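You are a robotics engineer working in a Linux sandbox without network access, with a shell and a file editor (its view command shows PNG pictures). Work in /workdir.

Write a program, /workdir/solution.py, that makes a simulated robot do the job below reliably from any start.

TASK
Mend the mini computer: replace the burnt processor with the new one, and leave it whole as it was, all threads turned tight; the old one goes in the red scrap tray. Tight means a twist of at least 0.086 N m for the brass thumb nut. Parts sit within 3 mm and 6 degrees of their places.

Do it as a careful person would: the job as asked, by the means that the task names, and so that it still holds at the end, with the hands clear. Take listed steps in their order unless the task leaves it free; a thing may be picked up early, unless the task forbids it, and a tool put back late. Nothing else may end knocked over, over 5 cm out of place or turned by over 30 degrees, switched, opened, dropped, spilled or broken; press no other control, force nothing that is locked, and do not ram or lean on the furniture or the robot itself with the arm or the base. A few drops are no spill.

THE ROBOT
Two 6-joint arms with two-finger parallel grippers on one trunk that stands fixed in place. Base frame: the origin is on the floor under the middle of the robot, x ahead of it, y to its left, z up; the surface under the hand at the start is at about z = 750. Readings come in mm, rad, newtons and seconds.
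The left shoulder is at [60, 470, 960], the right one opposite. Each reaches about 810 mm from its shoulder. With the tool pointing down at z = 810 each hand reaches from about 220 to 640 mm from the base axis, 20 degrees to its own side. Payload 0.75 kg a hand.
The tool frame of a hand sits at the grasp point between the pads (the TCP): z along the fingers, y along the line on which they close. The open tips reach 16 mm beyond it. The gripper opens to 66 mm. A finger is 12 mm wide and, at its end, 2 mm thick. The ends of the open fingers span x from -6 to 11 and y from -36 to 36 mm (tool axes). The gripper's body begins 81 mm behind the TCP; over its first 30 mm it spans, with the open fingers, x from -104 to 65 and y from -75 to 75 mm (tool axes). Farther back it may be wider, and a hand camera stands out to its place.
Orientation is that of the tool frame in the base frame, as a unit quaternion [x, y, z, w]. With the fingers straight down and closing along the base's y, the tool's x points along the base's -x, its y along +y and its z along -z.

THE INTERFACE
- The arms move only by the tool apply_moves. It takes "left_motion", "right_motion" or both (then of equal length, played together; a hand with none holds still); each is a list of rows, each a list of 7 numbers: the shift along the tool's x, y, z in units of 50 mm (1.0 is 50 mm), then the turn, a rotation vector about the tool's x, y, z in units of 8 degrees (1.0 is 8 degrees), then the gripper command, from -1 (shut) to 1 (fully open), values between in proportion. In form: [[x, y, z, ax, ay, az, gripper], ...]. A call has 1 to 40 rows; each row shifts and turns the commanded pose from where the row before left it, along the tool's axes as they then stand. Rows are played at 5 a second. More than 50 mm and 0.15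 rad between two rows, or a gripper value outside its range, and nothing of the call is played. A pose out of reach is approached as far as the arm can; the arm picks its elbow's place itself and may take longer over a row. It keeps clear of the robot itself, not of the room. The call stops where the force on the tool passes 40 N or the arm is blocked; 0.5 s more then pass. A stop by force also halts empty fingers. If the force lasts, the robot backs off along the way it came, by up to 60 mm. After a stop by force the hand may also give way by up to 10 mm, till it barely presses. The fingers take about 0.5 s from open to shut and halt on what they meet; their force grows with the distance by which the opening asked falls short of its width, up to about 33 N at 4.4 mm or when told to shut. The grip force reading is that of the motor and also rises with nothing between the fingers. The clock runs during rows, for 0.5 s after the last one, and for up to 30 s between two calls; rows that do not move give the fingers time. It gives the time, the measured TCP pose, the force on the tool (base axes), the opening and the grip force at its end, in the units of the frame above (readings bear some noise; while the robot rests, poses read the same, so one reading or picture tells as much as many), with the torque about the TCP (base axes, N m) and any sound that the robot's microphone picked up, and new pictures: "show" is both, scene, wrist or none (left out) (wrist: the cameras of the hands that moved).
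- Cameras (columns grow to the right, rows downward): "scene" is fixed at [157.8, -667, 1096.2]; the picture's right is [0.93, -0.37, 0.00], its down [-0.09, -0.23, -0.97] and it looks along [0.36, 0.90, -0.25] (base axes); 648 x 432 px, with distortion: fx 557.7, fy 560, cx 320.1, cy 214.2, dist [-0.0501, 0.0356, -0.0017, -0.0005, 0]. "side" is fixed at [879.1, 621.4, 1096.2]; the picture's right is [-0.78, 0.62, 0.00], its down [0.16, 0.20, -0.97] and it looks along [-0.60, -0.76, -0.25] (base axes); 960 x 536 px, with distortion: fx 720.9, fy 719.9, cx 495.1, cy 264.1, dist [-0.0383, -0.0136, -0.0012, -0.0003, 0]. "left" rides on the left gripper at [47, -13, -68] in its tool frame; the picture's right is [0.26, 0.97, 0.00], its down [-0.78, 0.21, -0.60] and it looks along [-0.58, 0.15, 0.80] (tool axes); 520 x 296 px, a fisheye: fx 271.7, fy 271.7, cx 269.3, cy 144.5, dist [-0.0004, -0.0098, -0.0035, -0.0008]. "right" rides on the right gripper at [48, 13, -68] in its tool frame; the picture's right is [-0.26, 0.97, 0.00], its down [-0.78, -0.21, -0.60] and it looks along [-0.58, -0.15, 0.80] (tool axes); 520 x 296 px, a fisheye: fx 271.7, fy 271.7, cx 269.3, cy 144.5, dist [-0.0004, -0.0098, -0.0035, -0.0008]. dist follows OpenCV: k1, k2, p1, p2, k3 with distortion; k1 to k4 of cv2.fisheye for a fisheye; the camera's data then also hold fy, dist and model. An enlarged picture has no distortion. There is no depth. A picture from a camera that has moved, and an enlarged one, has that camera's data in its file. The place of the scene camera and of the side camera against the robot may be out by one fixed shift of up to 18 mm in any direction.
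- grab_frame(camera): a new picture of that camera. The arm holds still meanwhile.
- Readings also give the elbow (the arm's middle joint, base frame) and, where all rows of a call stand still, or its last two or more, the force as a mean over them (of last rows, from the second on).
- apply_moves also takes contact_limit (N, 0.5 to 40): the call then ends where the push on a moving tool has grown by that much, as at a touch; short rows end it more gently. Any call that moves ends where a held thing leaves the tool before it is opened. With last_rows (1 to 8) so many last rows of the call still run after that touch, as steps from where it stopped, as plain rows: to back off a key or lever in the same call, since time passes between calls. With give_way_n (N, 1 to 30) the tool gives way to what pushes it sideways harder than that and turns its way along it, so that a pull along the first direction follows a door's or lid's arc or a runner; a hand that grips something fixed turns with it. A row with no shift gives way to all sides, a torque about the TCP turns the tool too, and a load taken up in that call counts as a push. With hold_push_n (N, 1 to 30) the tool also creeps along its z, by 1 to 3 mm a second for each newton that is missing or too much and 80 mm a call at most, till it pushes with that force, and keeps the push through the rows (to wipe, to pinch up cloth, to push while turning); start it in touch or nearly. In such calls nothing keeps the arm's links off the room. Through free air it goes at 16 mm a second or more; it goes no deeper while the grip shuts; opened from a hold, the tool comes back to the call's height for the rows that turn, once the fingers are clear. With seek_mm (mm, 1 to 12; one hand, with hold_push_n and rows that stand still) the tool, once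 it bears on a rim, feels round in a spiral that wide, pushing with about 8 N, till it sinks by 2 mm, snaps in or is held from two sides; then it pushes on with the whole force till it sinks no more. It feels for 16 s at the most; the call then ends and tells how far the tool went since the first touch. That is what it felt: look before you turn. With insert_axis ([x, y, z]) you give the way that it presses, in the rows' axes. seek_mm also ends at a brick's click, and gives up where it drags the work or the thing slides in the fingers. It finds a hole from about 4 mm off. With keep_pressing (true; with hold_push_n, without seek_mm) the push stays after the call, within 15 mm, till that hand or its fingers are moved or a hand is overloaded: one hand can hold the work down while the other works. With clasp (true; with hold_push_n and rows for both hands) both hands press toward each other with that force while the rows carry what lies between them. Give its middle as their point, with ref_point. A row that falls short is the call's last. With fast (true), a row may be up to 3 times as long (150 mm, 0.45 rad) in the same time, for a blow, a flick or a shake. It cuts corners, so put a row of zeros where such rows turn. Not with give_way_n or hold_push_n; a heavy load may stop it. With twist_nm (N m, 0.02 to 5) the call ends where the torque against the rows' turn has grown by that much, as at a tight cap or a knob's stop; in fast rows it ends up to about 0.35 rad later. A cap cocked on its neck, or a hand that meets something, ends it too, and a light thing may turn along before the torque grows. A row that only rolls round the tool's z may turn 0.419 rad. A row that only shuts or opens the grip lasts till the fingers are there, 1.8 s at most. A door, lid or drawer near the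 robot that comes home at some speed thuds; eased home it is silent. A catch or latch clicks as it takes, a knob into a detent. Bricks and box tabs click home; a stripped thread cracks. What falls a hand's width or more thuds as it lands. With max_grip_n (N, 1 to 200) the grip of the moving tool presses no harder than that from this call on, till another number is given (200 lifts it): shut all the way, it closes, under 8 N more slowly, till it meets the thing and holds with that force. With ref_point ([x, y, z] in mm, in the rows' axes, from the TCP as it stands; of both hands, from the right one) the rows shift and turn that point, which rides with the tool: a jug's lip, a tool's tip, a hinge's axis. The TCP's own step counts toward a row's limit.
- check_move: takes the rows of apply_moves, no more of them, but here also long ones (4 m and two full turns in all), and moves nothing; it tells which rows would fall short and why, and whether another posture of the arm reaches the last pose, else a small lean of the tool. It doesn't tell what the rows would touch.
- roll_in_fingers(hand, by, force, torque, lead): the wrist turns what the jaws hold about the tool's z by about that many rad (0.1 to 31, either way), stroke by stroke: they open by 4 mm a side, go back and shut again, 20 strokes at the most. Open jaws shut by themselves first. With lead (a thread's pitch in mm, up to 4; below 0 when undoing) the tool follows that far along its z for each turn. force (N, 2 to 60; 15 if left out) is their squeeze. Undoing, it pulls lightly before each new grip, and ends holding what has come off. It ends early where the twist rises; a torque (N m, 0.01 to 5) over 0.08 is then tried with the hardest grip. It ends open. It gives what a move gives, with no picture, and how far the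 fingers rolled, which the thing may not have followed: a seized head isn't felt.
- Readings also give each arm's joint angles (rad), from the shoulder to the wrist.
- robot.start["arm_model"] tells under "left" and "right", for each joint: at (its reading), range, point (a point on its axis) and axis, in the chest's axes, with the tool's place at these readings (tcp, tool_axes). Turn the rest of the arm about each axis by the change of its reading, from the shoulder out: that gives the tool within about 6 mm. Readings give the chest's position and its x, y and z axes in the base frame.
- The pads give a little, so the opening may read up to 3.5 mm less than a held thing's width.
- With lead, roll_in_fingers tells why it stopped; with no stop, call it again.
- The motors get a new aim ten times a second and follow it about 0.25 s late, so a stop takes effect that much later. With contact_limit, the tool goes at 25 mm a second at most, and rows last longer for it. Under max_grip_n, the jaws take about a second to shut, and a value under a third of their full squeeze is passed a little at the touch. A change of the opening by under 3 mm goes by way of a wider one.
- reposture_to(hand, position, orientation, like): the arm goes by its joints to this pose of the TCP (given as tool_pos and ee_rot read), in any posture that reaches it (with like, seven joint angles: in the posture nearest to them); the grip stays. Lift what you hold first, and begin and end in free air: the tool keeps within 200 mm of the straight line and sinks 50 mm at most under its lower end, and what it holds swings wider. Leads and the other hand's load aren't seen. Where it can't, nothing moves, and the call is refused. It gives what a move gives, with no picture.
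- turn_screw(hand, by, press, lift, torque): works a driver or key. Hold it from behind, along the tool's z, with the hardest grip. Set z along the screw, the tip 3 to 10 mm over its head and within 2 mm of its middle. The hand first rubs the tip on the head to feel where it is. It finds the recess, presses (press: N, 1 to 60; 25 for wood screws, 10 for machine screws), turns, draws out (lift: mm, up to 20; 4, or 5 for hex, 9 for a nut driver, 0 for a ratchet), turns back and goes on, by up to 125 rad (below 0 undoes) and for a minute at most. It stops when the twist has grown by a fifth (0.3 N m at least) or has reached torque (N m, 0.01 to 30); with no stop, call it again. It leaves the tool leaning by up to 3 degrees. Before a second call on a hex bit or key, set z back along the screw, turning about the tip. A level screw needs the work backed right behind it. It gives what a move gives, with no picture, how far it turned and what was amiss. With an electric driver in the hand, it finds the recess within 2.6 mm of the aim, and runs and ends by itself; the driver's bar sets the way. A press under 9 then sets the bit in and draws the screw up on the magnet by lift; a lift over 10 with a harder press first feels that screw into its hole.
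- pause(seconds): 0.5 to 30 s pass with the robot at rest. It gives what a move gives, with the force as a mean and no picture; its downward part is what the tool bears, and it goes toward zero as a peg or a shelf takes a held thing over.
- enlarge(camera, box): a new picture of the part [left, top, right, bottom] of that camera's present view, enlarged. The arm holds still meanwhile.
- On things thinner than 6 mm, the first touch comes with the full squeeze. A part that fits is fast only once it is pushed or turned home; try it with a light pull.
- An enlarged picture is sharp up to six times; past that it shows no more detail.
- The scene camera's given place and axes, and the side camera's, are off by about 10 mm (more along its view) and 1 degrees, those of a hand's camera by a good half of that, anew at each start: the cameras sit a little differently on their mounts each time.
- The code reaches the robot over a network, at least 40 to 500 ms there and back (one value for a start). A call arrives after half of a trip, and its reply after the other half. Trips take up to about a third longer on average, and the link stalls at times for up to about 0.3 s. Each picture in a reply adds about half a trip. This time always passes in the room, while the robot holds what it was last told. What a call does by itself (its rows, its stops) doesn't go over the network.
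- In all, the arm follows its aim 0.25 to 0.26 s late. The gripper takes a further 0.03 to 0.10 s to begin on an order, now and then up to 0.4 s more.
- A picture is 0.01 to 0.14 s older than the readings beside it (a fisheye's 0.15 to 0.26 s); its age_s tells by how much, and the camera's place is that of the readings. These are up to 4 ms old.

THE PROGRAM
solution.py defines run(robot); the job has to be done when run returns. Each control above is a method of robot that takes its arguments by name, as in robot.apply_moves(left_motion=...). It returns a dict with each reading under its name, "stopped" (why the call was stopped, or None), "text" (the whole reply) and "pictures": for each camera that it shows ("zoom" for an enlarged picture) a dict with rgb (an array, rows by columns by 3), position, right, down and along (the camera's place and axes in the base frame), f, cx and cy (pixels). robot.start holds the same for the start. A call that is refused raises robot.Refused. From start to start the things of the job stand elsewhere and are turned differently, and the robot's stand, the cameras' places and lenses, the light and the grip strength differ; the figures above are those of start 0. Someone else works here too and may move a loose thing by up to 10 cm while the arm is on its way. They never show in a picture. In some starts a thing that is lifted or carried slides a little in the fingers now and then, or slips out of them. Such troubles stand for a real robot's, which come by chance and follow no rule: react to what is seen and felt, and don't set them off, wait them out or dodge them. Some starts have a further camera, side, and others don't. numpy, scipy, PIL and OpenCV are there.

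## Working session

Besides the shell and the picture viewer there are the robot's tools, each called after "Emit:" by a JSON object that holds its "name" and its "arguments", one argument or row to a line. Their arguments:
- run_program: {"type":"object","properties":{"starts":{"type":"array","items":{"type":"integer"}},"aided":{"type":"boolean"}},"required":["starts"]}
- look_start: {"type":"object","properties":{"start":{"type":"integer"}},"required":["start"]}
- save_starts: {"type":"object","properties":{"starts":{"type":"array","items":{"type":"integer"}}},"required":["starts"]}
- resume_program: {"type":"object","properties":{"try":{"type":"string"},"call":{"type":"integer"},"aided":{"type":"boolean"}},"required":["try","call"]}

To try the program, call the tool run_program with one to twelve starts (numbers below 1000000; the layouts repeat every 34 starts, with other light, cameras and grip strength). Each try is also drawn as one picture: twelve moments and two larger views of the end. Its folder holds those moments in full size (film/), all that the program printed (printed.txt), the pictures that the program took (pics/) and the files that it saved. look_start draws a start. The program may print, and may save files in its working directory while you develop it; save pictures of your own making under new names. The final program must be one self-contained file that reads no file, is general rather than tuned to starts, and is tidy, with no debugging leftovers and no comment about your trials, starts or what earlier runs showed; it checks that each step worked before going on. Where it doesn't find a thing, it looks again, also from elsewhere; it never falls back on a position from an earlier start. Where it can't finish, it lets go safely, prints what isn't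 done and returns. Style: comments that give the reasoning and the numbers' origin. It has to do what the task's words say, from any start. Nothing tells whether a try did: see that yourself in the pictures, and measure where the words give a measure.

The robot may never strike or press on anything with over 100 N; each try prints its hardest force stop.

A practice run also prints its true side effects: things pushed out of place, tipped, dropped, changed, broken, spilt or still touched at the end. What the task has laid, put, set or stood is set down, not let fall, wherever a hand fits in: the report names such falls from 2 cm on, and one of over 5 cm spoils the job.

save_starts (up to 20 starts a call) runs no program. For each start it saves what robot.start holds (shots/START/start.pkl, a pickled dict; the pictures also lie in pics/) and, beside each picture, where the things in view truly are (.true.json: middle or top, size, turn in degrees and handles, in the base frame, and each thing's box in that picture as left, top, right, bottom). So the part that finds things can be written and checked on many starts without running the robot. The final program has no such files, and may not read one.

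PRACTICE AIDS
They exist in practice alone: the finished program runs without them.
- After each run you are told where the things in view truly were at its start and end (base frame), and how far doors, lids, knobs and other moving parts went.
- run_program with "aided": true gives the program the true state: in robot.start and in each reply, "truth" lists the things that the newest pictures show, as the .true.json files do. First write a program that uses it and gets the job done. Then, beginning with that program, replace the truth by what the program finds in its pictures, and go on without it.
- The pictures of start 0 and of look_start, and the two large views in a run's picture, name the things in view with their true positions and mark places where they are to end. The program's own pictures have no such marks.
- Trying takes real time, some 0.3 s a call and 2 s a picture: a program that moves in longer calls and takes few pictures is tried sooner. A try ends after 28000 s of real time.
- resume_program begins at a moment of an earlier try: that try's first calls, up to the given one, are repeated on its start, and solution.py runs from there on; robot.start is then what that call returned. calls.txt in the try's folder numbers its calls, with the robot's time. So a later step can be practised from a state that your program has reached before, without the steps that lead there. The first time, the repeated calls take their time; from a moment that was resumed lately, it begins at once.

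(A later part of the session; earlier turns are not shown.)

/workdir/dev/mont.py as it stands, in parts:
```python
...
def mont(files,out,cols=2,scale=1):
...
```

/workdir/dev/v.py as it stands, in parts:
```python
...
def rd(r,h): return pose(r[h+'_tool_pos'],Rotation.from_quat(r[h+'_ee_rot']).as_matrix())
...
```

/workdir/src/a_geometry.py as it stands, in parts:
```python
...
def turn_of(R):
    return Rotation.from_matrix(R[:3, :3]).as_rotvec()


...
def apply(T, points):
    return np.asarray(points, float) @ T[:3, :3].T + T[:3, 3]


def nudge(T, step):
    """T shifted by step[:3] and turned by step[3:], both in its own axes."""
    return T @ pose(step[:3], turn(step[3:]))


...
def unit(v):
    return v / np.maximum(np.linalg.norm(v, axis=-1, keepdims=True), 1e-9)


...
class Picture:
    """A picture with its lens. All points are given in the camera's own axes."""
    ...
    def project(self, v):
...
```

```bash
cd /workdir && cat src/b_fit.py && cat dev/lib.py dev/v.py dev/m0.py dev/geomfit.py dev/mont.py && cat solution.py
```

```text
# ----------------------------------------------------------------------------
# Fitting a shape's edges to pictures
# ----------------------------------------------------------------------------

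def twist_matrix(T):
    """Takes a small step in the axes of T to the same step in the axes that T is given in."""
    R, p = T[:3, :3], T[:3, 3]
    return np.block([[R, np.cross(p, R.T).T], [np.zeros((3, 3)), R]])


def spread(shift, angle, frame=None):
    """The covariance of a step from its standard deviations (mm, degrees) in the axes of frame."""
    C = np.diag(np.r_[np.broadcast_to(shift, 3), np.broadcast_to(angle, 3) * DEG] ** 2)
    if frame is not None:
        C = twist_matrix(frame) @ C @ twist_matrix(frame).T
    return C


class View:
    """A picture, the camera's pose in some frame, and what may hide edges: (shape, pose, swell) in that frame."""

    def __init__(self, picture, camera, hiders=()):
        self.picture, self.camera, self.hiders = picture, camera, list(hiders)

    def edges(self, shape, T, tags=None):
        """The edge points in sight: strokes, points, pixels, normals and the pixels' rates with a step of T."""
        picture, eye = self.picture, self.camera[:3, 3]
        to_camera = inv(self.camera) @ T
        points, tangents, strokes = shape.edges(apply(inv(T), eye))
        pixels = picture.project(apply(to_camera, points))
        keep = picture.holds(pixels, 4)
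        if tags is not None:
            keep &= np.array([tag in tags for tag in shape.tags])[strokes]
        for other, where, swell in [(shape, T, -0.05)] + self.hiders:
            keep[keep] = ~other.hides(apply(inv(where), eye), apply(inv(where) @ T, points[keep]), swell)
        points, tangents, strokes, pixels = points[keep], tangents[keep], strokes[keep], pixels[keep]
        rate = np.stack([picture.project(apply(to_camera, points + 0.01 * axis)) - pixels
                         for axis in np.eye(3)], -1) * 100
        along = np.einsum("nij,nj->ni", rate, tangents)
        scale = np.linalg.norm(rate, axis=(1, 2)) / np.sqrt(2)
        rate = np.concatenate([rate, np.cross(points[:, None], rate)], -1)
        normals = unit(along)[:, ::-1] * (-1, 1)
        keep = np.linalg.norm(along, axis=1) > 0.2 * scale     # an edge seen end on shows no line
        return strokes[keep], points[keep], pixels[keep], normals[keep], rate[keep], scale[keep]

    def peaks(self, pixels, normals, reach):
        """Across each edge point: the offsets (px) of the steps in tone, and how sure each is (0 to 1)."""
        across = np.arange(-reach - 2, reach + 3, dtype=float)
        line = pixels[:, None] + across[:, None] * normals[:, None]
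        along = (normals[:, ::-1] * (1, -1))[:, None]
        tone = sum(self.picture.sample(line + k * along) for k in (-3, -1.5, 0, 1.5, 3)) / 5
        slope = np.linalg.norm(tone[:, 2:] - tone[:, :-2], axis=-1) / 2
        before, here, after = slope[:, :-2], slope[:, 1:-1], slope[:, 2:]
        peak = (here > before) & (here >= after) & self.picture.holds(line[:, 2:-2])
        offsets = across[2:-2] + np.where(peak, (after - before) / np.maximum(4 * here - 2 * before - 2 * after, 1e-6), 0)
        # Between dark faces a smaller step counts: it is weighed as a step in the tone's square root.
        strength = here ** 2 * 64 / (tone[:, 2:-2].mean(-1) + 4)
        return offsets, peak * strength / (strength + FAINT_EDGE ** 2)


class Fit:
    """A fitted pose, its covariance (a step in its own axes), and the share of its edges that were found."""

    def __init__(self, T, covariance, found, tags):
        self.T, self.covariance, self.found, self.tags = T, covariance, found, tags
        self.count = len(found)
        self.score = float(found.mean()) if len(found) else 0.0

    def share(self, *tags):
        mine = np.isin(self.tags, tags)
        return float(self.found[mine].mean()) if mine.sum() >= 4 else 0.0


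def refine(views, shape, T, prior, covariance, slack, tags=None):
    """Pulls the shape's edges onto the nearest edges in the views, from slack (mm) off at the most.

    Each point is drawn to a weighted mean of the steps in tone across it. The window narrows from
    round to round, so that single strong edges nearby don't catch the fit early.
    """
    information = np.linalg.inv(covariance)
    windows = np.geomspace(max(slack, 0.3) / 1.5, 0.08, 4 + int(2 * np.log2(max(slack, 0.3) / 0.3)))
    for group in np.array_split(windows, max(2, len(windows) // 3)):
        parts = []
        for k, view in enumerate(views):
            strokes, _, pixels, normals, rate, scale = view.edges(shape, T, tags)
            if len(strokes):
                parts.append((strokes, np.einsum("ni,nij->nj", normals, rate), scale, pixels, normals, view))
        if not parts:
            return Fit(T, covariance, np.zeros(0), np.zeros(0, str))
        strokes, J, scale = (np.concatenate([part[i] for part in parts]) for i in range(3))
        reach = int(min(60, 3 + 2.5 * group[0] * np.median(scale)))
        offsets, sure = (np.concatenate(x) for x in zip(*[p[5].peaks(p[3], p[4], reach) for p in parts]))
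        # The points of one edge share its errors of about 0.07 mm, so a long edge doesn't count without end.
        variance = 0.4 ** 2 + np.bincount(strokes)[strokes] * (0.07 * scale) ** 2
        drift, step = gap_between(prior, T), np.zeros(6)
        for window in np.repeat(group, 3):
            width = np.maximum(window * scale, 0.8)[:, None]
            weight = sure * np.exp(-0.5 * ((offsets - (J @ step)[:, None]) / width) ** 2)
            total = weight.sum(1)
            aim = (weight * offsets).sum(1) / np.maximum(total, 1e-9)
            scatter = (weight * (offsets - aim[:, None]) ** 2).sum(1) / np.maximum(total, 1e-9)
            trust = total / (total + 0.3) / (variance + scatter)
            H = J.T @ (J * trust[:, None]) + information
            step = np.linalg.solve(H, J.T @ (trust * aim) - information @ drift)
        T = nudge(T, step)
    width = np.maximum(0.15 * scale, 0.9)[:, None]
    found = (sure * np.exp(-0.5 * ((offsets - (J @ step)[:, None]) / width) ** 2)).max(1)
    return Fit(T, np.linalg.inv(H), found, np.array(shape.tags)[strokes])


def screw(steps):
    """The poses that a constant screw motion by each step leads to: turns about far axes stay exact."""
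    v, w = steps[:, :3], steps[:, 3:]
    angle = np.maximum(np.linalg.norm(w, axis=1, keepdims=True), 1e-4)
    wv = np.cross(w, v)
    return turn(w), v + (1 - np.cos(angle)) / angle ** 2 * wv + (angle - np.sin(angle)) / angle ** 3 * np.cross(w, wv)


def scan(view, shape, T, covariance, tags, budget, keep):
    """The likeliest poses within 3 standard deviations of T, the grid's pitch (mm) and the uncertainty it leaves.

    The poses tried form a grid along those directions of the uncertainty that move the edges most.
    """
    _, points, pixels, normals, rate, scale = view.edges(shape, T, tags)
    if len(points) < 10:
        return [], 0.0, covariance
    few = slice(None, None, 1 + len(points) // 160)
    points, normals, rate, scale = points[few], normals[few], rate[few], np.median(scale)
    root = np.linalg.cholesky(covariance)
    _, effect, axes = np.linalg.svd(rate.reshape(-1, 6) @ root / np.sqrt(len(points)), full_matrices=False)
    axes = axes @ root.T
    pitch = 3.0
    while np.prod(2 * np.round(3 * effect / pitch) + 1) > budget:
        pitch *= 1.1
    counts = np.round(3 * effect / pitch).astype(int)
    grid = np.stack(np.meshgrid(*[np.arange(-n, n + 1) * pitch / e for n, e in zip(counts, effect)], indexing="ij"), -1)
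    inside = np.linalg.norm(grid, axis=-1) < 3.7
    R, p = screw(grid[inside] @ axes)
    moved = apply(inv(view.camera) @ T, points @ R.transpose(0, 2, 1) + p[:, None]).astype(np.float32)
    pixels = view.picture.project(moved)
    seen = view.picture.holds(pixels, 0)
    u, v = np.moveaxis(np.where(seen[..., None], pixels + 0.5, 0).astype(int), -1, 0)
    sectors = np.round(np.arctan2(normals[:, 1], normals[:, 0]) / (np.pi / 8)).astype(int) % 8
    scores, index = np.zeros(inside.shape), np.zeros(inside.shape, int)
    scores[inside] = (view.picture.edge_maps(0.5 * pitch)[sectors, v, u] * seen).mean(1)
    index[inside] = np.arange(len(p))
    tops = np.argwhere((scores == ndimage.maximum_filter(scores, 3)) & (scores > 0))
    tops = sorted(map(tuple, tops), key=lambda top: -scores[top])[:keep]
    left = axes.T @ np.diag(np.minimum(1, 0.6 * pitch / effect) ** 2) @ axes
    return [T @ pose(p[index[top]], R[index[top]]) for top in tops], pitch / scale, left


def locate(views, shape, T, covariance, tags=None, budget=20000):
    """The best fit of the shape near T, however many edges of other things lie between."""
    view = views[0]
    starts, pitch, left = scan(view, shape, T, covariance, tags, budget, 5)
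    fits = [refine(views, shape, start, T, covariance, max(0.6, 1.2 * pitch), tags) for start in [T] + starts]
    if pitch > 1.5:
        # A coarse grid tells roughly where to look: a finer one goes round each of its best places.
        for start in starts:
            nearer, fine, _ = scan(view, shape, start, left, tags, budget // 3, 2)
            fits += [refine(views, shape, near, T, covariance, max(0.6, 1.2 * fine), tags) for near in nearer]
    most = max(1, np.median([fit.count for fit in fits]))
    best = max(fits, key=lambda fit: fit.score * min(1, fit.count / most))
    return refine(views, shape, best.T, T, covariance, 0.6, tags)
import numpy as np, pickle, json, time, os
from scipy.spatial.transform import Rotation as Rot
def T_of(p,R):
    T=np.eye(4);T[:3,:3]=R;T[:3,3]=p;return T
def read(r,h):
    return T_of(r[h+'_tool_pos'],Rot.from_quat(r[h+'_ee_rot']).as_matrix())
def down(yaw=0,pitch=0,roll=0):
    return Rot.from_euler('z',yaw,degrees=True).as_matrix()@np.diag([-1.,1,-1])@Rot.from_euler('yx',[pitch,roll],degrees=True).as_matrix()
def rows(A,B,g,step=25,turn=0.12,n=None):
    d=B[:3,3]-A[:3,3]; w=Rot.from_matrix(A[:3,:3].T@B[:3,:3]).as_rotvec()
    n=n or int(max(1,np.ceil(np.linalg.norm(d)/step),np.ceil(np.linalg.norm(w)/turn)))
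    out=[]
    for i in range(n):
        R=A[:3,:3]@Rot.from_rotvec(w*i/n).as_matrix()
        out.append([*(R.T@d/n/50),*(np.degrees(w/n)/8),g])
    return [[float(x) for x in r] for r in out]

class Dev:
    """exploration helper"""
    def __init__(s,robot):
        s.robot=robot; s.r=robot.start; s.log=[]
        s.cmd={h:read(s.r,h) for h in('left','right')}
        s.g={h:1.0 for h in('left','right')}
        s.truth=robot.start.get('truth')
    def keep(s,r,tag=''):
        if 'left_tool_pos' in r: s.r=r
        if r.get('truth'): s.truth=r['truth']
        for c,p in r.get('pictures',{}).items():
            s.log.append(dict(tag=tag,cam=c,pic=p,r={k:v for k,v in s.r.items() if k!='pictures'},truth=r.get('truth')))
        return r
    def save(s): pickle.dump(s.log,open('log.pkl','wb'))
    def play(s,h,R,**k):
        for i in range(0,len(R),40):
            r=s.keep(s.robot.apply_moves(**{h+'_motion':R[i:i+40]},**k))
        return r
    def go(s,h,B,g=None,step=25,**k):
        if g is not None: s.g[h]=g
        r=s.play(h,rows(s.cmd[h],B,s.g[h],step),**k); s.cmd[h]=B.copy()
        if r['stopped']: print('STOP',r['stopped']); s.cmd[h]=read(r,h)
        return r
    def grip(s,h,g,**k):
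        s.g[h]=g; return s.play(h,[[0,0,0,0,0,0,g]]*2,**k)
    def show(s,h,tag=''):
        r=s.r; T=read(r,h); e=Rot.from_matrix(T[:3,:3]@s.cmd[h][:3,:3].T).as_rotvec()
        print(tag,r['time_s'],r[h+'_tool_pos'],'err',np.round(T[:3,3]-s.cmd[h][:3,3],1),np.round(np.degrees(e),2),'F',r[h+'_force'],r[h+'_torque'],'gap',r[h+'_finger_gap'],r[h+'_grasp_force'],r['stopped'])
    def frame(s,c,tag=''): return s.keep(s.robot.grab_frame(camera=c),tag)
    def zoom(s,c,box,tag=''): return s.keep(s.robot.enlarge(camera=c,box=[int(b) for b in box]),tag+'@'+c)
    def zoom_at(s,h,P,half,tag=''):
        T=read(s.r,h)@HANDCAM[h]; v=T[:3,:3].T@(np.array(P)-T[:3,3])
        th=np.arctan2(np.hypot(v[0],v[1]),v[2]); u=v[:2]/np.hypot(v[0],v[1])*th*271.7+[269.3,144.5]
        u=np.clip(u,[half,half],[520-half,296-half])
        return s.zoom(h,[u[0]-half,u[1]-half,u[0]+half,u[1]+half],tag)
def campose(p): return T_of(p['position'],np.array([p['right'],p['down'],p['along']]).T)
_s=pickle.load(open('/workdir/shots/0/start.pkl','rb'))
HANDCAM={h:np.linalg.inv(read(_s,h))@campose(_s['pictures'][h]) for h in('left','right')}
class Kin:
    def __init__(s,start,h):
        m=start['arm_model'][h]; k=[0,1,3,4,5,6]; s.k=k
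        s.at=np.array(m['at'])[k]; s.rng=np.array(m['range'])[k]
        s.pt=np.array(m['point'])[k]+[0,0,960.]; s.ax=np.array(m['axis'])[k]; s.ax/=np.linalg.norm(s.ax,axis=1)[:,None]
        s.T0=T_of(np.array(m['tcp'])+[0,0,960.],Rot.from_matrix(np.array(m['tool_axes']).T).as_matrix())
    def fk(s,q,jac=False):
        M=np.eye(4); A=[];P=[]
        for i in range(6):
            A.append(M[:3,:3]@s.ax[i]); P.append(M[:3,:3]@s.pt[i]+M[:3,3])
            R=Rot.from_rotvec(s.ax[i]*(q[i]-s.at[i])).as_matrix()
            M=M@T_of(s.pt[i]-R@s.pt[i],R)
        T=M@s.T0
        if not jac: return T
        A=np.array(A);P=np.array(P)
        return T,np.vstack([np.cross(A,T[:3,3]-P).T,A.T])
    def ik(s,T,q):
        q=np.array(q,float); W=np.array([1,1,1,200,200,200.])
        for it in range(100):
            F,J=s.fk(q,True); e=np.r_[T[:3,3]-F[:3,3],Rot.from_matrix(T[:3,:3]@F[:3,:3].T).as_rotvec()]*W
            if np.linalg.norm(e)<1e-3: break
            J=J*W[:,None]; dq=np.linalg.solve(J.T@J+4*np.eye(6),J.T@e); q+=dq*min(1,.3/np.abs(dq).max()); q[2]=max(q[2],.22)
        return q,np.linalg.norm(e)
import sys,glob,pickle; sys.path.insert(0,'/workdir/dev')
for f in sorted(glob.glob('/workdir/src/[a-y]_*.py')): exec(compile(open(f).read(),f,'exec'),globals())
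from mont import mont
def draw(pic,items,hid=(),scale=1,col=None):
    im=cv2.resize(pic.rgb,None,fx=scale,fy=scale,interpolation=cv2.INTER_CUBIC)
    cols=[(255,0,0),(0,255,255),(255,255,0),(255,0,255),(0,255,0),(255,128,0)]
    for k,(sh,T) in enumerate(items):
        P,t,st=sh.edges(inv(T)[:3,3]); V=apply(T,P); ok=np.ones(len(P),bool)
        for s2,T2 in list(items)+list(hid): ok&=~s2.hides(inv(T2)[:3,3],apply(inv(T2),V))
        u=pic.project(V); ok&=pic.holds(u,0)
        for p in (u[ok]+.5)*scale-.5: cv2.circle(im,(int(p[0]*16+.5),int(p[1]*16+.5)),int(16*.6),col or cols[k%6],-1,cv2.LINE_AA,4)
    return im
def rect(pic,T,z,x,y,res,grid=10):
    X,Y=np.meshgrid(np.arange(x[0],x[1],res),np.arange(y[1],y[0],-res))
    u=pic.project(apply(T,np.stack([X,Y,0*X+z],-1))); im=pic.sample(u,pic.rgb); im[~pic.holds(u,0)]=0
    if grid:
        o=im.copy()
        for g in range(int(np.ceil(x[0]/grid))*grid,int(x[1]),grid):
            c=round((g-x[0])/res); cv2.line(o,(c,0),(c,o.shape[0]),(255,255,0),1); cv2.putText(im,str(g),(c+1,10),0,.35,(255,255,0)); cv2.putText(o,str(g),(c+1,10),0,.35,(255,255,0))
        for g in range(int(np.ceil(y[0]/grid))*grid,int(y[1]),grid):
            c=round((y[1]-g)/res); cv2.line(o,(0,c),(o.shape[1],c),(255,255,0),1); cv2.putText(im,str(g),(0,c-1),0,.35,(255,255,0)); cv2.putText(o,str(g),(0,c-1),0,.35,(255,255,0))
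        im=cv2.addWeighted(im,.7,o,.3,0)
    return im
def pnp(pic,P,u,T0):
    from scipy.optimize import least_squares
    r=least_squares(lambda s:(pic.project(apply(nudge(T0,s),P))-u).ravel(),np.zeros(6),x_scale=[1,1,1,.01,.01,.01])
    return nudge(T0,r.x),np.abs(r.fun).max()
def rd(r,h): return pose(r[h+'_tool_pos'],Rotation.from_quat(r[h+'_ee_rot']).as_matrix())
np.set_printoptions(precision=2,suppress=True,linewidth=200)
from geomfit import *
def closed():
    c=Shape(2)
    c.outline(rectangle(0,0,170,136),21.9,'rim'); c.outline(rectangle(0,0,163.5,129.5),21.9,'rimin'); c.outline(rectangle(0,0,170,136),0,'foot')
    for s in(-1,1):
        c.prism(rectangle(s*83.4,0,3.2,136),0,21.9); c.prism(rectangle(0,s*66.4,170,3.2),0,21.9)
    c.prism(rectangle(0,0,170,136),0,5)
    for a,b in CORNERS: c.rod(a*75,b*22,3.7,24,66,sides='post')
    c.outline(rectangle(0,0,161.8,57),68.9,'plate');c.outline(rectangle(0,0,161.8,57),67,'platefoot'); c.circle(0,0,68.9,26.3,'fan'); c.circle(0,0,66.4,8.5,'hub')
    c.prism(rectangle(0,0,52,52),57,65.5)
    for s in(-1,1): c.prism(rectangle(s*53.95,0,53.9,57),67,68.9); c.prism(rectangle(0,s*27.5,54,2),67,68.9)
    return c
from v import *
def geomfit(build,par,free,obs,rounds=6,win=(1.0,.15),verbose=True):
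    """build(par)->dict name->Shape in a common frame. obs: list of dict(views=[View],T=pose,parts=[names]); each obs has a free 6-dof pose"""
    for it,w in enumerate(np.geomspace(win[0],win[1],rounds)):
        n=len(free); H=np.zeros((n+6*len(obs),)*2); g=np.zeros(len(H)); 
        base=build(par); pert=[]
        for k in free:
            p=dict(par); p[k]+=1e-3; pert.append(build(p))
        stats={}
        for io,o in enumerate(obs):
          for name in o['parts']:
            for v in o['views']:
                sh=base[name]; T=o['T']; eye=apply(inv(T),v.camera[:3,3])
                v2=View(v.picture,v.camera,v.hiders+[(base[m],T,-.05) for m in o['parts'] if m!=name])
                st,P,u,nr,rate,sc=v2.edges(sh,T)
                if not len(P): continue
                allP=sh.edges(eye)[0]
                from scipy.spatial import cKDTree
                idx=cKDTree(allP).query(P)[1]
                Jp=np.einsum('ni,nij->nj',nr,rate); J=np.zeros((len(P),len(H))); J[:,n+6*io:n+6*io+6]=Jp
                for k,pb in enumerate(pert):
                    Q=pb[name].edges(eye)[0]
                    if len(Q)!=len(allP): continue
                    J[:,k]=(Jp[:,:3]*(Q[idx]-P)).sum(1)*1e3
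                off,sure=v2.peaks(u,nr,int(3+2.5*w*np.median(sc)))
                wt=sure*np.exp(-.5*(off/np.maximum(w*sc,.8)[:,None])**2); tot=wt.sum(1); aim=(wt*off).sum(1)/np.maximum(tot,1e-9)
                sca=(wt*(off-aim[:,None])**2).sum(1)/np.maximum(tot,1e-9)
                tr=tot/(tot+.3)/(.16+np.bincount(st)[st]*(.05*sc)**2+sca)
                H+=J.T@(J*tr[:,None]); g+=J.T@(tr*aim)
                for t,f in zip(np.array(sh.tags)[st],(sure*np.exp(-.5*(off/np.maximum(.15*sc,.9)[:,None])**2)).max(1)): stats.setdefault(t,[]).append(f)
        pr=np.r_[np.full(n,1.),np.tile([.01,.01,.01,100,100,100],len(obs))]
        for io,o in enumerate(obs):
            if 'stiff' in o: pr[n+6*io:n+6*io+6]+=o['stiff']
        x=np.linalg.solve(H+np.diag(pr),g); sd=np.sqrt(np.diag(np.linalg.inv(H+np.diag(pr))))
        for k,name in enumerate(free): par[name]+=x[k]
        for io,o in enumerate(obs): o['T']=nudge(o['T'],x[n+6*io:n+6*io+6])
    if verbose:
        print(' '.join('%s=%.2f(%.2f)'%(k,par[k],s) for k,s in zip(free,sd)))
        print(' '.join('%s:%.2f/%d'%(t,np.mean(f),len(f)) for t,f in stats.items()))
    return par
def loadpic(f):
    import json; from PIL import Image
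    d=json.load(open(f+'.json')); d['rgb']=np.array(Image.open(f+'.png').convert('RGB')); return Picture(d)
import sys
from PIL import Image
def mont(files,out,cols=2,scale=1):
    ims=[Image.open(f).convert('RGB') if isinstance(f,str) else Image.fromarray(f) for f in files]
    ims=[i.resize((int(i.width*scale),int(i.height*scale)),Image.LANCZOS) for i in ims]
    w=max(i.width for i in ims); rows=[ims[k:k+cols] for k in range(0,len(ims),cols)]
    H=[max(i.height for i in r) for r in rows]
    M=Image.new('RGB',(w*cols,sum(H))); y=0
    for r,h in zip(rows,H):
        for k,i in enumerate(r): M.paste(i,(k*w,y))
        y+=h
    M.save(out)
if __name__=='__main__':
    mont(sys.argv[3:],'/tmp/m.png',int(sys.argv[1]),float(sys.argv[2]))
import sys,os
sys.path.insert(0,'/workdir/dev')
from lib import *
def run(robot):
    d=Dev(robot); t0=time.time()
    h='left'; K=Kin(robot.start,h)
    T={t['name']:t for t in robot.start['truth']}
    C=np.array(T['opened mini computer']['centre'],float); C[2]=800
    d.go('right',T_of([330,-330,1000],down(0)))
    rng=np.random.default_rng(1)
    poses=[(np.array([0,0,900]),y,0,0) for y in (-130,-90,-45,0,45,90,45,-45)]
    for k in range(14):
        off=rng.uniform([-130,-40,870],[20,170,960]); yaw=np.degrees(np.arctan2(-off[1],-off[0]))+rng.uniform(-20,20)
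        poses.append((off,np.clip(yaw,-150,60),rng.uniform(-10,10),rng.uniform(-10,10)))
    for off,yaw,p,r in poses:
        B=T_of([C[0]+off[0],C[1]+off[1],off[2]],down(yaw,p,r))
        if abs(np.degrees(Rot.from_matrix(B[:3,:3]@d.cmd[h][:3,:3].T).magnitude()))>170: d.go(h,T_of(B[:3,3],down(-45)))
        d.go(h,B,step=40); d.show(h)
        if 'out of reach' in d.r['text']: print(d.r['text']); break
        d.zoom_at(h,C,120,'kin')
    for hh,P in (('left',[250,250,1000]),('right',[250,-300,1000])):
        d.go(hh,T_of(P,down(180 if 0 else 0,-35)),step=40)
        for g in (1,0,-.7):
            d.grip(hh,g); d.show(hh); d.zoom(hh,[130,20,410,296],'finger')
        d.grip(hh,0); d.zoom(hh,[200,60,340,200],'finger')
    d.save(); print(time.time()-t0)
```

View /workdir/start0/pics/000_side.png

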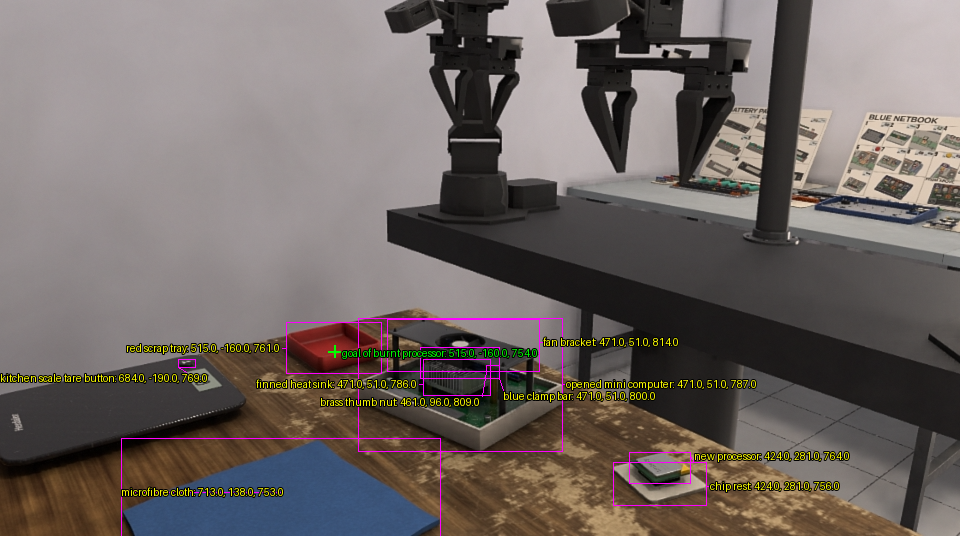

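```bash
cd /workdir && cat > /tmp/f1.py <<'E'
import sys; sys.path.insert(0,'/workdir/dev')
from v import *
ims=[]
for s in (33,4,13):
    L=pickle.load(open(f'/workdir/runs/008_start{s}/log.pkl','rb'))
    F=[e for e in L if e['tag'].startswith('finger')]
    for e in F: print(s,e['tag'],e['pic']['rgb'].shape,e['r']['left_finger_gap'],e['r']['right_finger_gap'],e['pic']['f'])
    if s==33: ims=[e['pic']['rgb'] for e in F]
mont(ims,'/tmp/m.png',4,0.9)
E
python /tmp/f1.py; cat shots/0/pics/000_left.true.json 2>/dev/null | head -c 3000; ls shots/0 shots/0/pics
```

```text
33 finger@left (520, 520, 3) 65.7 66.0 401.1
33 finger@left (520, 520, 3) 32.9 66.0 401.1
33 finger@left (520, 520, 3) 9.7 66.0 401.1
33 finger@left (520, 520, 3) 33.0 66.0 953.6
33 finger@right (520, 520, 3) 33.0 66.0 401.1
33 finger@right (520, 520, 3) 33.0 32.7 401.1
33 finger@right (520, 520, 3) 33.0 9.8 401.1
33 finger@right (520, 520, 3) 33.0 32.9 953.6
4 finger@left (520, 520, 3) 65.7 66.0 401.1
4 finger@left (520, 520, 3) 33.3 66.0 401.1
4 finger@left (520, 520, 3) 10.1 66.0 401.1
4 finger@left (520, 520, 3) 33.0 66.0 953.6
4 finger@right (520, 520, 3) 33.0 66.0 401.1
4 finger@right (520, 520, 3) 33.0 33.1 401.1
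4 finger@right (520, 520, 3) 33.0 10.1 401.1
4 finger@right (520, 520, 3) 33.0 33.2 953.6
13 finger@left (520, 520, 3) 65.9 66.1 401.1
13 finger@left (520, 520, 3) 32.9 66.1 401.1
13 finger@left (520, 520, 3) 10.0 66.1 401.1
13 finger@left (520, 520, 3) 32.9 66.1 953.6
13 finger@right (520, 520, 3) 32.9 66.1 401.1
13 finger@right (520, 520, 3) 32.9 32.7 401.1
13 finger@right (520, 520, 3) 32.9 10.4 401.1
13 finger@right (520, 520, 3) 32.9 32.9 953.6
{"time_s": 0.0, "things": [{"name": "opened mini computer", "centre": [471.0, 51.0, 787.0], "size": [170.0, 136.0, 75.0], "yaw": -78.0, "tilt": 0, "foot_top_z": [750.0, 825.0], "box": [49, -24, 200, 101]}, {"name": "new processor", "centre": [424.0, 281.0, 764.0], "size": [38.0, 38.0, 4.0], "yaw": -105.0, "tilt": 0, "foot_top_z": [762.0, 766.0], "box": [282, 26, 325, 65]}, {"name": "finned heat sink", "centre": [471.0, 51.0, 786.0], "size": [56.0, 56.0, 22.0], "yaw": -78.0, "tilt": 0, "foot_top_z": [775.0, 797.0], "box": [89, 19, 141, 72]}, {"name": "blue clamp bar", "centre": [471.0, 51.0, 800.0], "size": [108.0, 12.0, 6.0], "yaw": -78.0, "tilt": 0, "foot_top_z": [797.0, 803.0]}, {"name": "brass thumb nut", "centre": [461.0, 96.0, 809.0], "size": [18.0, 17.0, 12.0], "yaw": -78.0, "tilt": 0, "foot_top_z": [803.0, 815.0]}, {"name": "fan bracket", "centre": [471.0, 51.0, 814.0], "size": [162.0, 57.0, 15.0], "yaw": -78.0, "tilt": 0, "foot_top_z": [807.0, 821.0], "box": [48, 15, 176, 89]}, {"name": "red scrap tray", "top": [515.0, -160.0, 754.0], "size": [88.0, 74.0], "yaw": -90.0}, {"name": "chip rest", "centre": [424.0, 281.0, 756.0], "size": [60.0, 60.0, 12.0], "yaw": -105.0, "tilt": 0, "foot_top_z": [750.0, 762.0], "box": [272, 13, 335, 72]}, {"name": "red scrap tray", "centre": [515.0, -160.0, 761.0], "size": [100.0, 85.0, 22.0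], "yaw": -90.0, "tilt": 0, "foot_top_z": [750.0, 772.0], "box": [-2, 8, 64, 91]}, {"name": "microfibre cloth", "centre": [713.0, 138.0, 753.0], "corners": [[808.0, 60.0, 753.0], [789.0, 236.0, 753.0], [612.0, 218.0, 753.0], [632.0, 42.0, 753.0]], "top_z": 755.0, "box": [139, 137, 226, 214]}, {"name": "kitchen scale tare button", "centre": [684.0, -190.0, 769.0], "handles": [[684.0, -190.0, 771.0]], "moves": "slides", "axis": [0.0, 0.0, -1.0], "now": -0.0, "shut_open": [0.0, 2.0], "box": [27, 126, 33, 133]}]}shots/0:
pics
start.pkl

shots/0/pics:
000_left.json
000_left.png
000_left.true.json
000_right.json
000_right.png
000_right.true.json
000_scene.json
000_scene.png
000_scene.true.json
000_side.json
000_side.png
000_side.true.json
```

View /tmp/m.png

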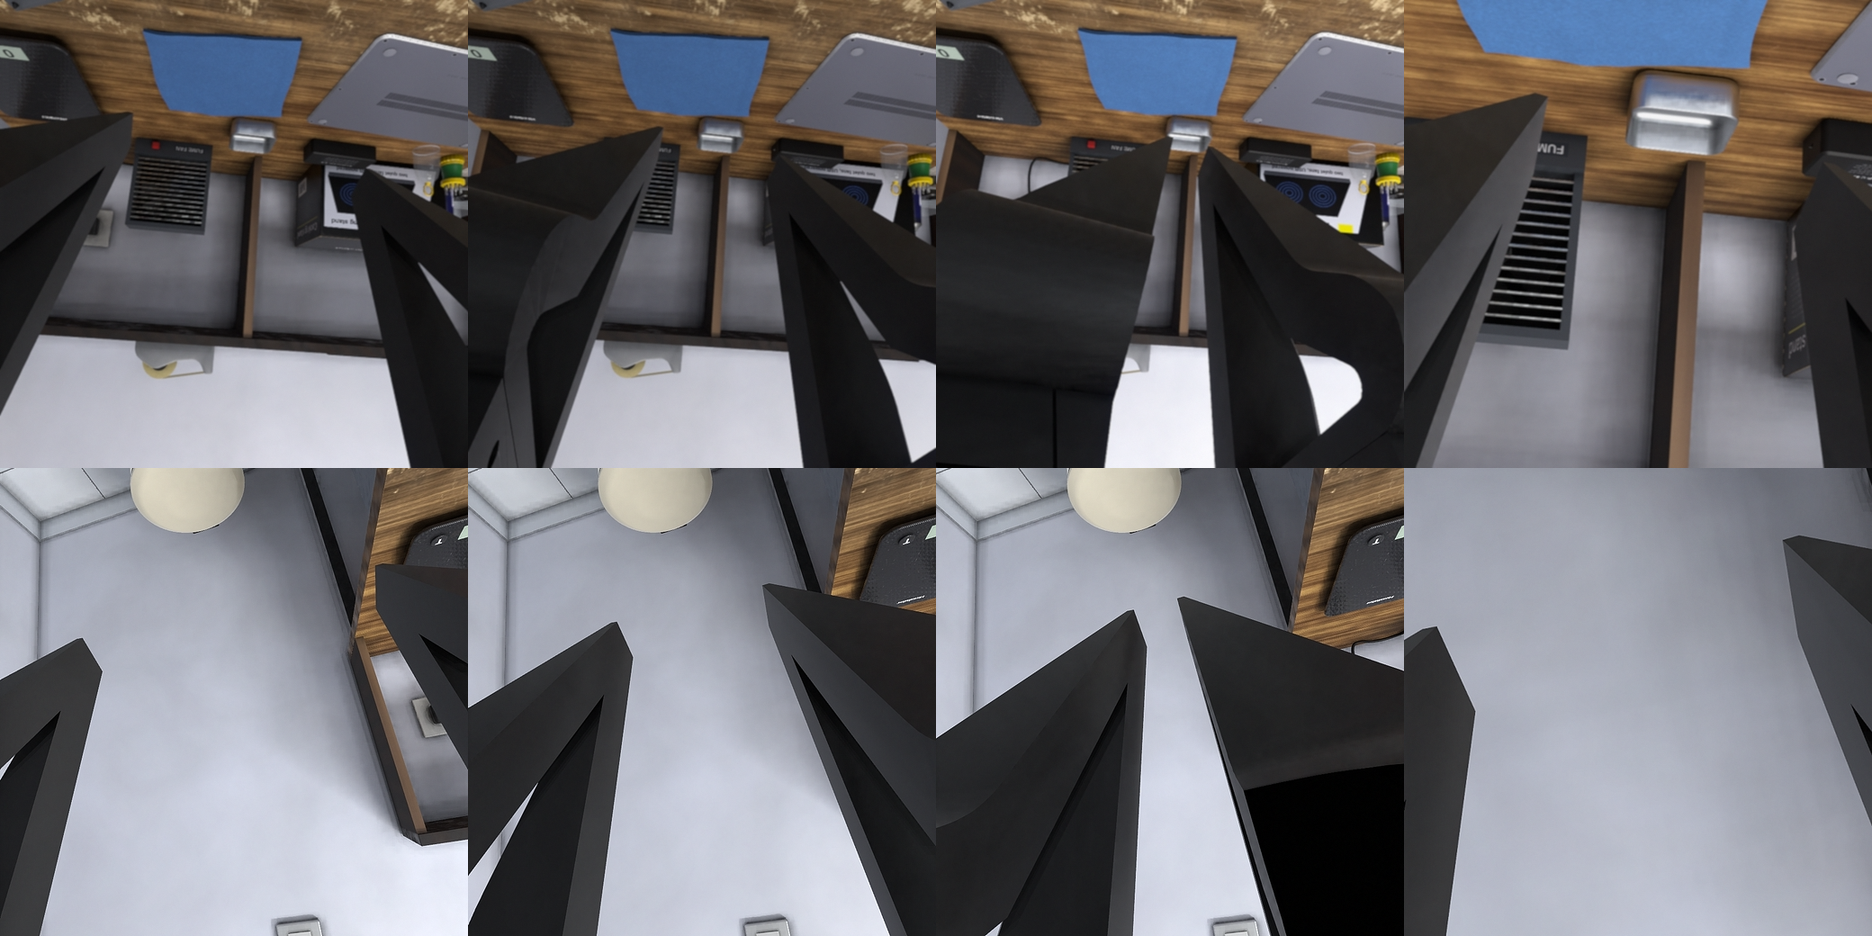

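```bash
cd /workdir && cat > /tmp/f2.py <<'E'
import sys; sys.path.insert(0,'/workdir/dev')
from v import *
import glob
for h in('left','right'):
  X=[]
  for i in range(40):
    s=pickle.load(open(f'/workdir/shots/{i}/start.pkl','rb'))
    T=inv(rd(s,h))@Picture(s['pictures'][h]).told_pose
    if i==0:T0=T
    X.append(np.r_[T[:3,3],turn_of(inv(T0)@T)/DEG,s['pictures'][h]['f'],s['pictures'][h]['cx'],s['pictures'][h]['cy']])
  X=np.array(X);print(h,X.mean(0),X.std(0),X.min(0),X.max(0),sep='\n')
L=pickle.load(open(f'/workdir/runs/008_start33/log.pkl','rb'))
F=[e for e in L if e['tag'].startswith('finger')]
ims=[(255*(F[i]['pic']['rgb']/255.)**.5).astype(np.uint8) for i in (4,5,6,7)]
mont(ims,'/tmp/m.png',2,1.5)
E
python /tmp/f2.py
```

```text
left
[ 47.42 -12.6  -68.55   0.04   0.04  -0.02 271.7  269.3  144.5 ]
[0.52 0.34 0.48 0.06 0.05 0.06 0.   0.   0.  ]
[ 45.68 -13.35 -69.07  -0.09  -0.12  -0.1  271.7  269.3  144.5 ]
[ 48.86 -11.86 -66.22   0.17   0.15   0.15 271.7  269.3  144.5 ]
right
[ 47.58  12.54 -67.96  -0.02   0.13  -0.04 271.7  269.3  144.5 ]
[0.38 0.38 0.18 0.06 0.07 0.07 0.   0.   0.  ]
[ 46.77  11.7  -68.31  -0.14  -0.    -0.15 271.7  269.3  144.5 ]
[ 48.34  13.45 -67.62   0.1    0.28   0.15 271.7  269.3  144.5 ]
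```

View /tmp/m.png

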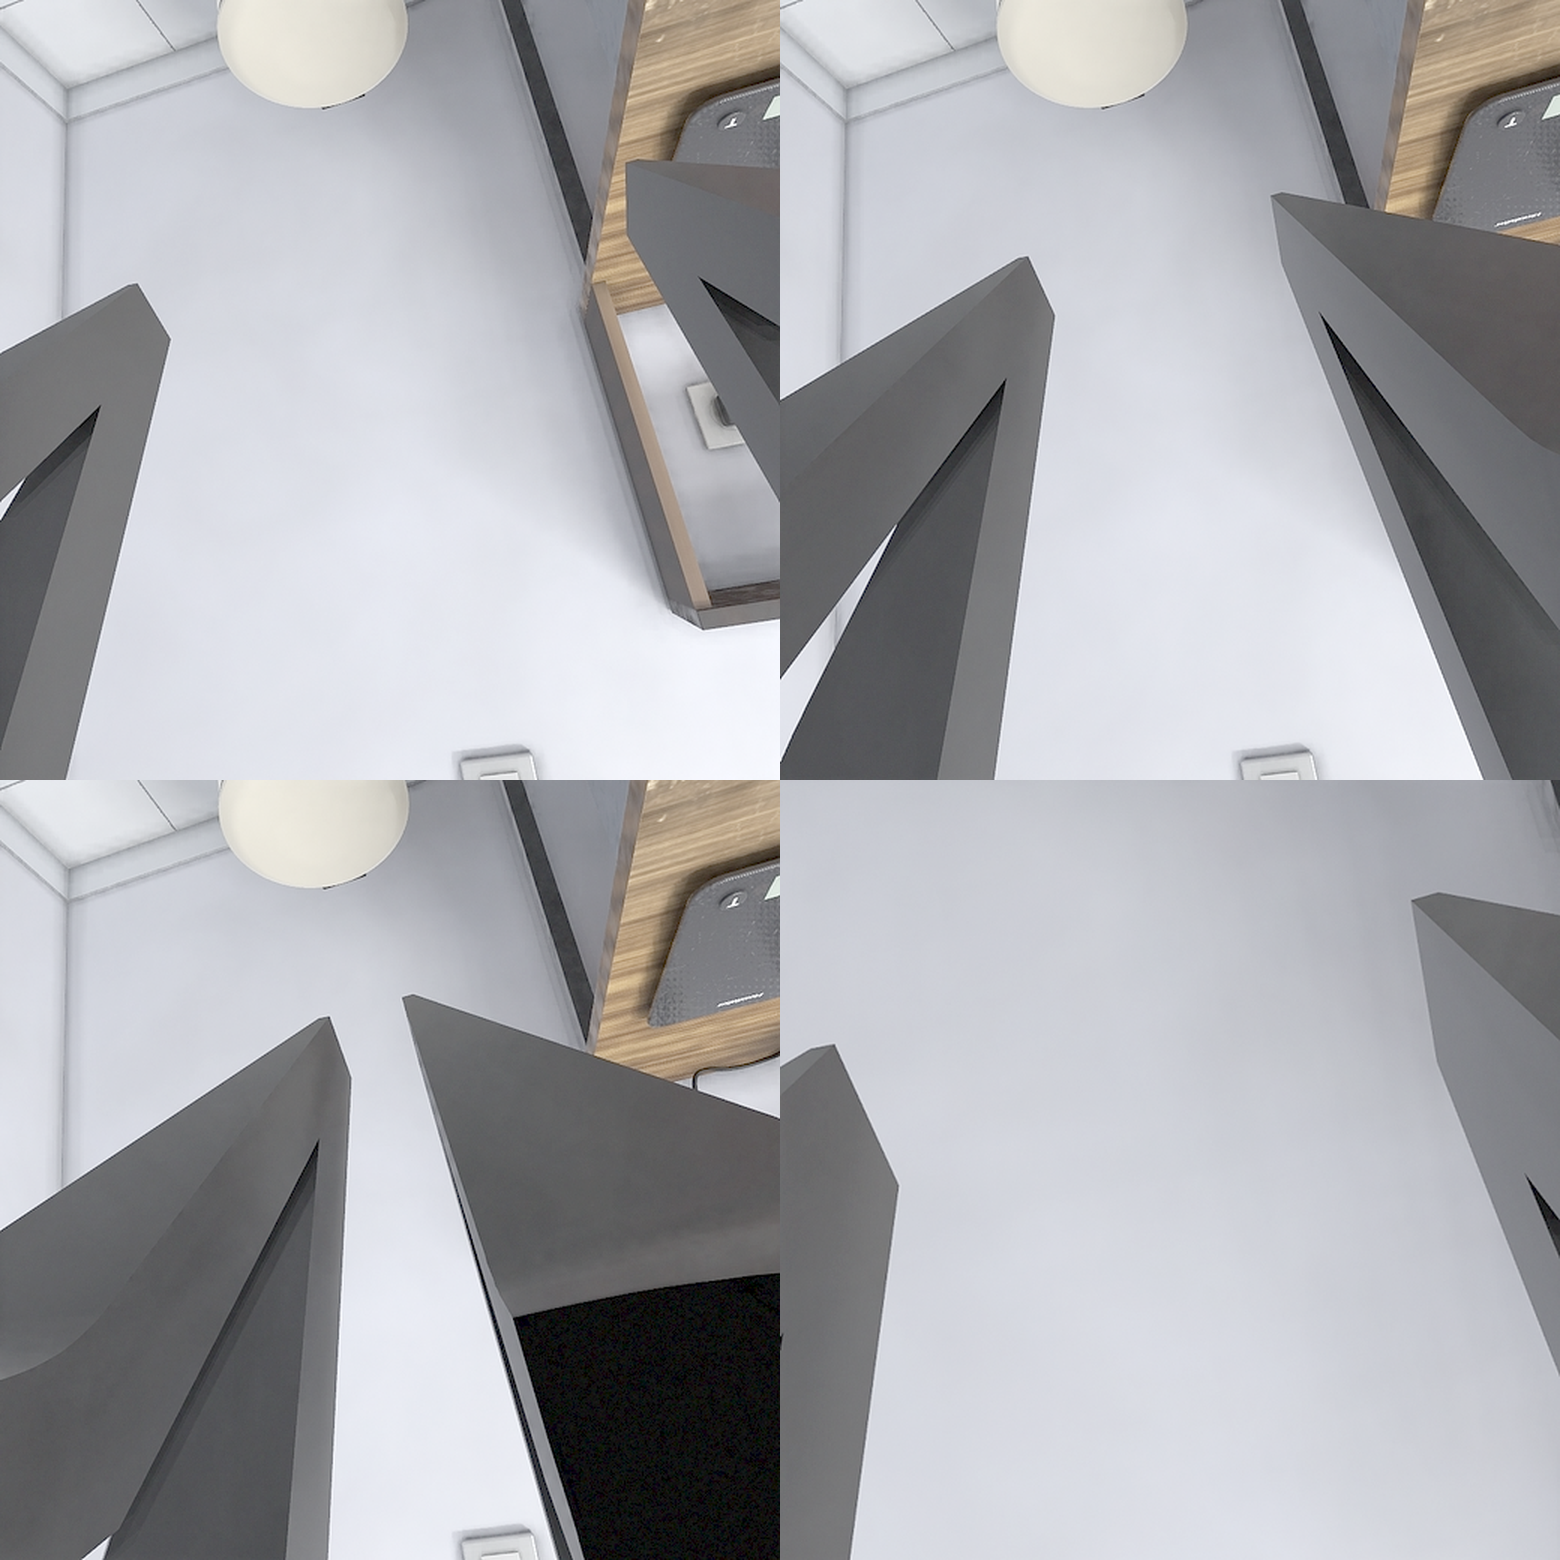

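```bash
cd /workdir && cat > /tmp/f3.py <<'E'
import sys; sys.path.insert(0,'/workdir/dev')
from v import *
from scipy.optimize import least_squares
L=pickle.load(open(f'/workdir/runs/008_start33/log.pkl','rb'))
F=[e for e in L if e['tag'].startswith('finger')]
obs=[(4,-1,'A',136,283),(4,-1,'B',171,339),(4,-1,'H',101,405),(4,-1,'O',124,286),(4,1,'A',626,162),(4,1,'B',627,233),(4,1,'H',698,277),(4,1,'O',638,160),
(5,-1,'A',1028,256),(5,-1,'B',1055,316),(5,-1,'H',1007,378),(5,-1,'O',1017,259),(5,1,'A',1271,196),(5,1,'B',1281,263),(5,1,'H',1320,313),(5,1,'O',1283,193),
(6,-1,'A',329,1016),(6,-1,'B',351,1079),(6,-1,'H',319,1139),(6,-1,'O',318,1019),(6,1,'A',402,997),(6,1,'O',413,994),
(7,-1,'A',835,1044),(7,-1,'B',899,1186),(7,-1,'O',811,1049),(7,1,'A',1411,900),(7,1,'B',1436,1059),(7,1,'H',1526,1176),(7,1,'O',1439,892)]
# points on lines
lin=[(4,-1,'far',66,779),(5,-1,'far',995,779),(5,1,'far',1483,779),(6,-1,'far',329,1559),(4,1,'far',779,502),
(4,-1,'out',0,352),(5,-1,'out',780,399),(6,-1,'out',0,1238),(5,1,'out',1559,244),(6,1,'out',779,1118),(4,1,'out',779,168),
(5,-1,'near',780,484),(5,1,'near',1520,435),(6,1,'near',500,1290),(4,1,'near',779,222),(6,-1,'near',100,1310),
(4,-1,'h1',0,500),(5,-1,'h1',780,680),(5,1,'h1',1559,630),(6,-1,'h1',120,1520),(5,-1,'h2',938,779),(4,-1,'h2',0,750),(5,1,'h2',1516,779),(6,-1,'h2',285,1559)]
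pics={i:Picture(F[i]['pic']) for i in range(4,8)}; gap={i:F[i]['r']['right_finger_gap'] for i in pics}
C0=inv(rd(F[5]['r'],'right'))@pics[5].told_pose
def px(u,v): return np.array([(u%780+.5)/1.5-.5,(v%780+.5)/1.5-.5])
names='w g t xh zh yh far fary out outy near neary h1 h2 zb'.split()
def res(x):
    C=nudge(C0,x[:6]); p=dict(zip(names,x[6:])); r=[x[3:6]/(.6*DEG)*.5]
    def pts(i,s):
        y=gap[i]/2+p['g']
        return dict(A=np.array([p['w']/2,s*y,16]),B=np.array([-p['w']/2,s*y,16+p['zb']]),O=np.array([p['w']/2,s*(y+p['t']),16]),H=np.array([p['xh'],s*(y+p['yh']),p['zh']]))
    for i,s,k,u,v in obs: r.append(pics[i].project(apply(inv(C),pts(i,s)[k]))-px(u,v))
    for i,s,k,u,v in lin:
        P=pts(i,s); a=P[dict(far='B',out='O',near='A',h1='H',h2='H')[k]]; d=np.array([p[k],s*p.get(k+'y',p['fary']),-1])
        ua,ub=pics[i].project(apply(inv(C),np.array([a,a+20*d]))); t=unit(ub-ua); e=px(u,v)-ua; r.append([t[0]*e[1]-t[1]*e[0]])
    return np.concatenate(r)
r=least_squares(res,np.r_[np.zeros(6),12,0,2,0,0,0,0,0,.3,.3,.3,0,.3,0,0],x_scale='jac')
sd=np.sqrt(np.diag(np.linalg.inv(r.jac.T@r.jac)))*.5
print(np.abs(r.fun).max(),r.fun.std()); print(r.x[:3],r.x[3:6]/DEG,sd[:3],sd[3:6]/DEG); print(nudge(C0,r.x[:6])[:3,3],C0[:3,3])
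for n,v,s in zip(names,r.x[6:],sd[6:]): print(n,round(v,3),round(s,3))
E
python /tmp/f3.py
```

```text
2.9011695630123597 0.9095340583834279
[ 2.06  0.86 14.58] [ 0.11 -0.17  0.04] [0.2  0.77 0.22] [0.56 0.13 0.09]
[ 37.46  11.9  -56.27] [ 47.06  12.31 -67.46]
w 10.015 0.071
g 0.018 0.037
t 1.561 0.032
xh -1.669 0.193
zh -1.473 0.157
yh 1.979 0.04
far -0.374 0.012
fary 0.104 0.002
out 0.185 0.011
outy 0.458 0.006
near 0.185 0.011
neary 0.11 0.001
h1 0.192 0.011
h2 -0.367 0.012
zb 0.085 0.155
```

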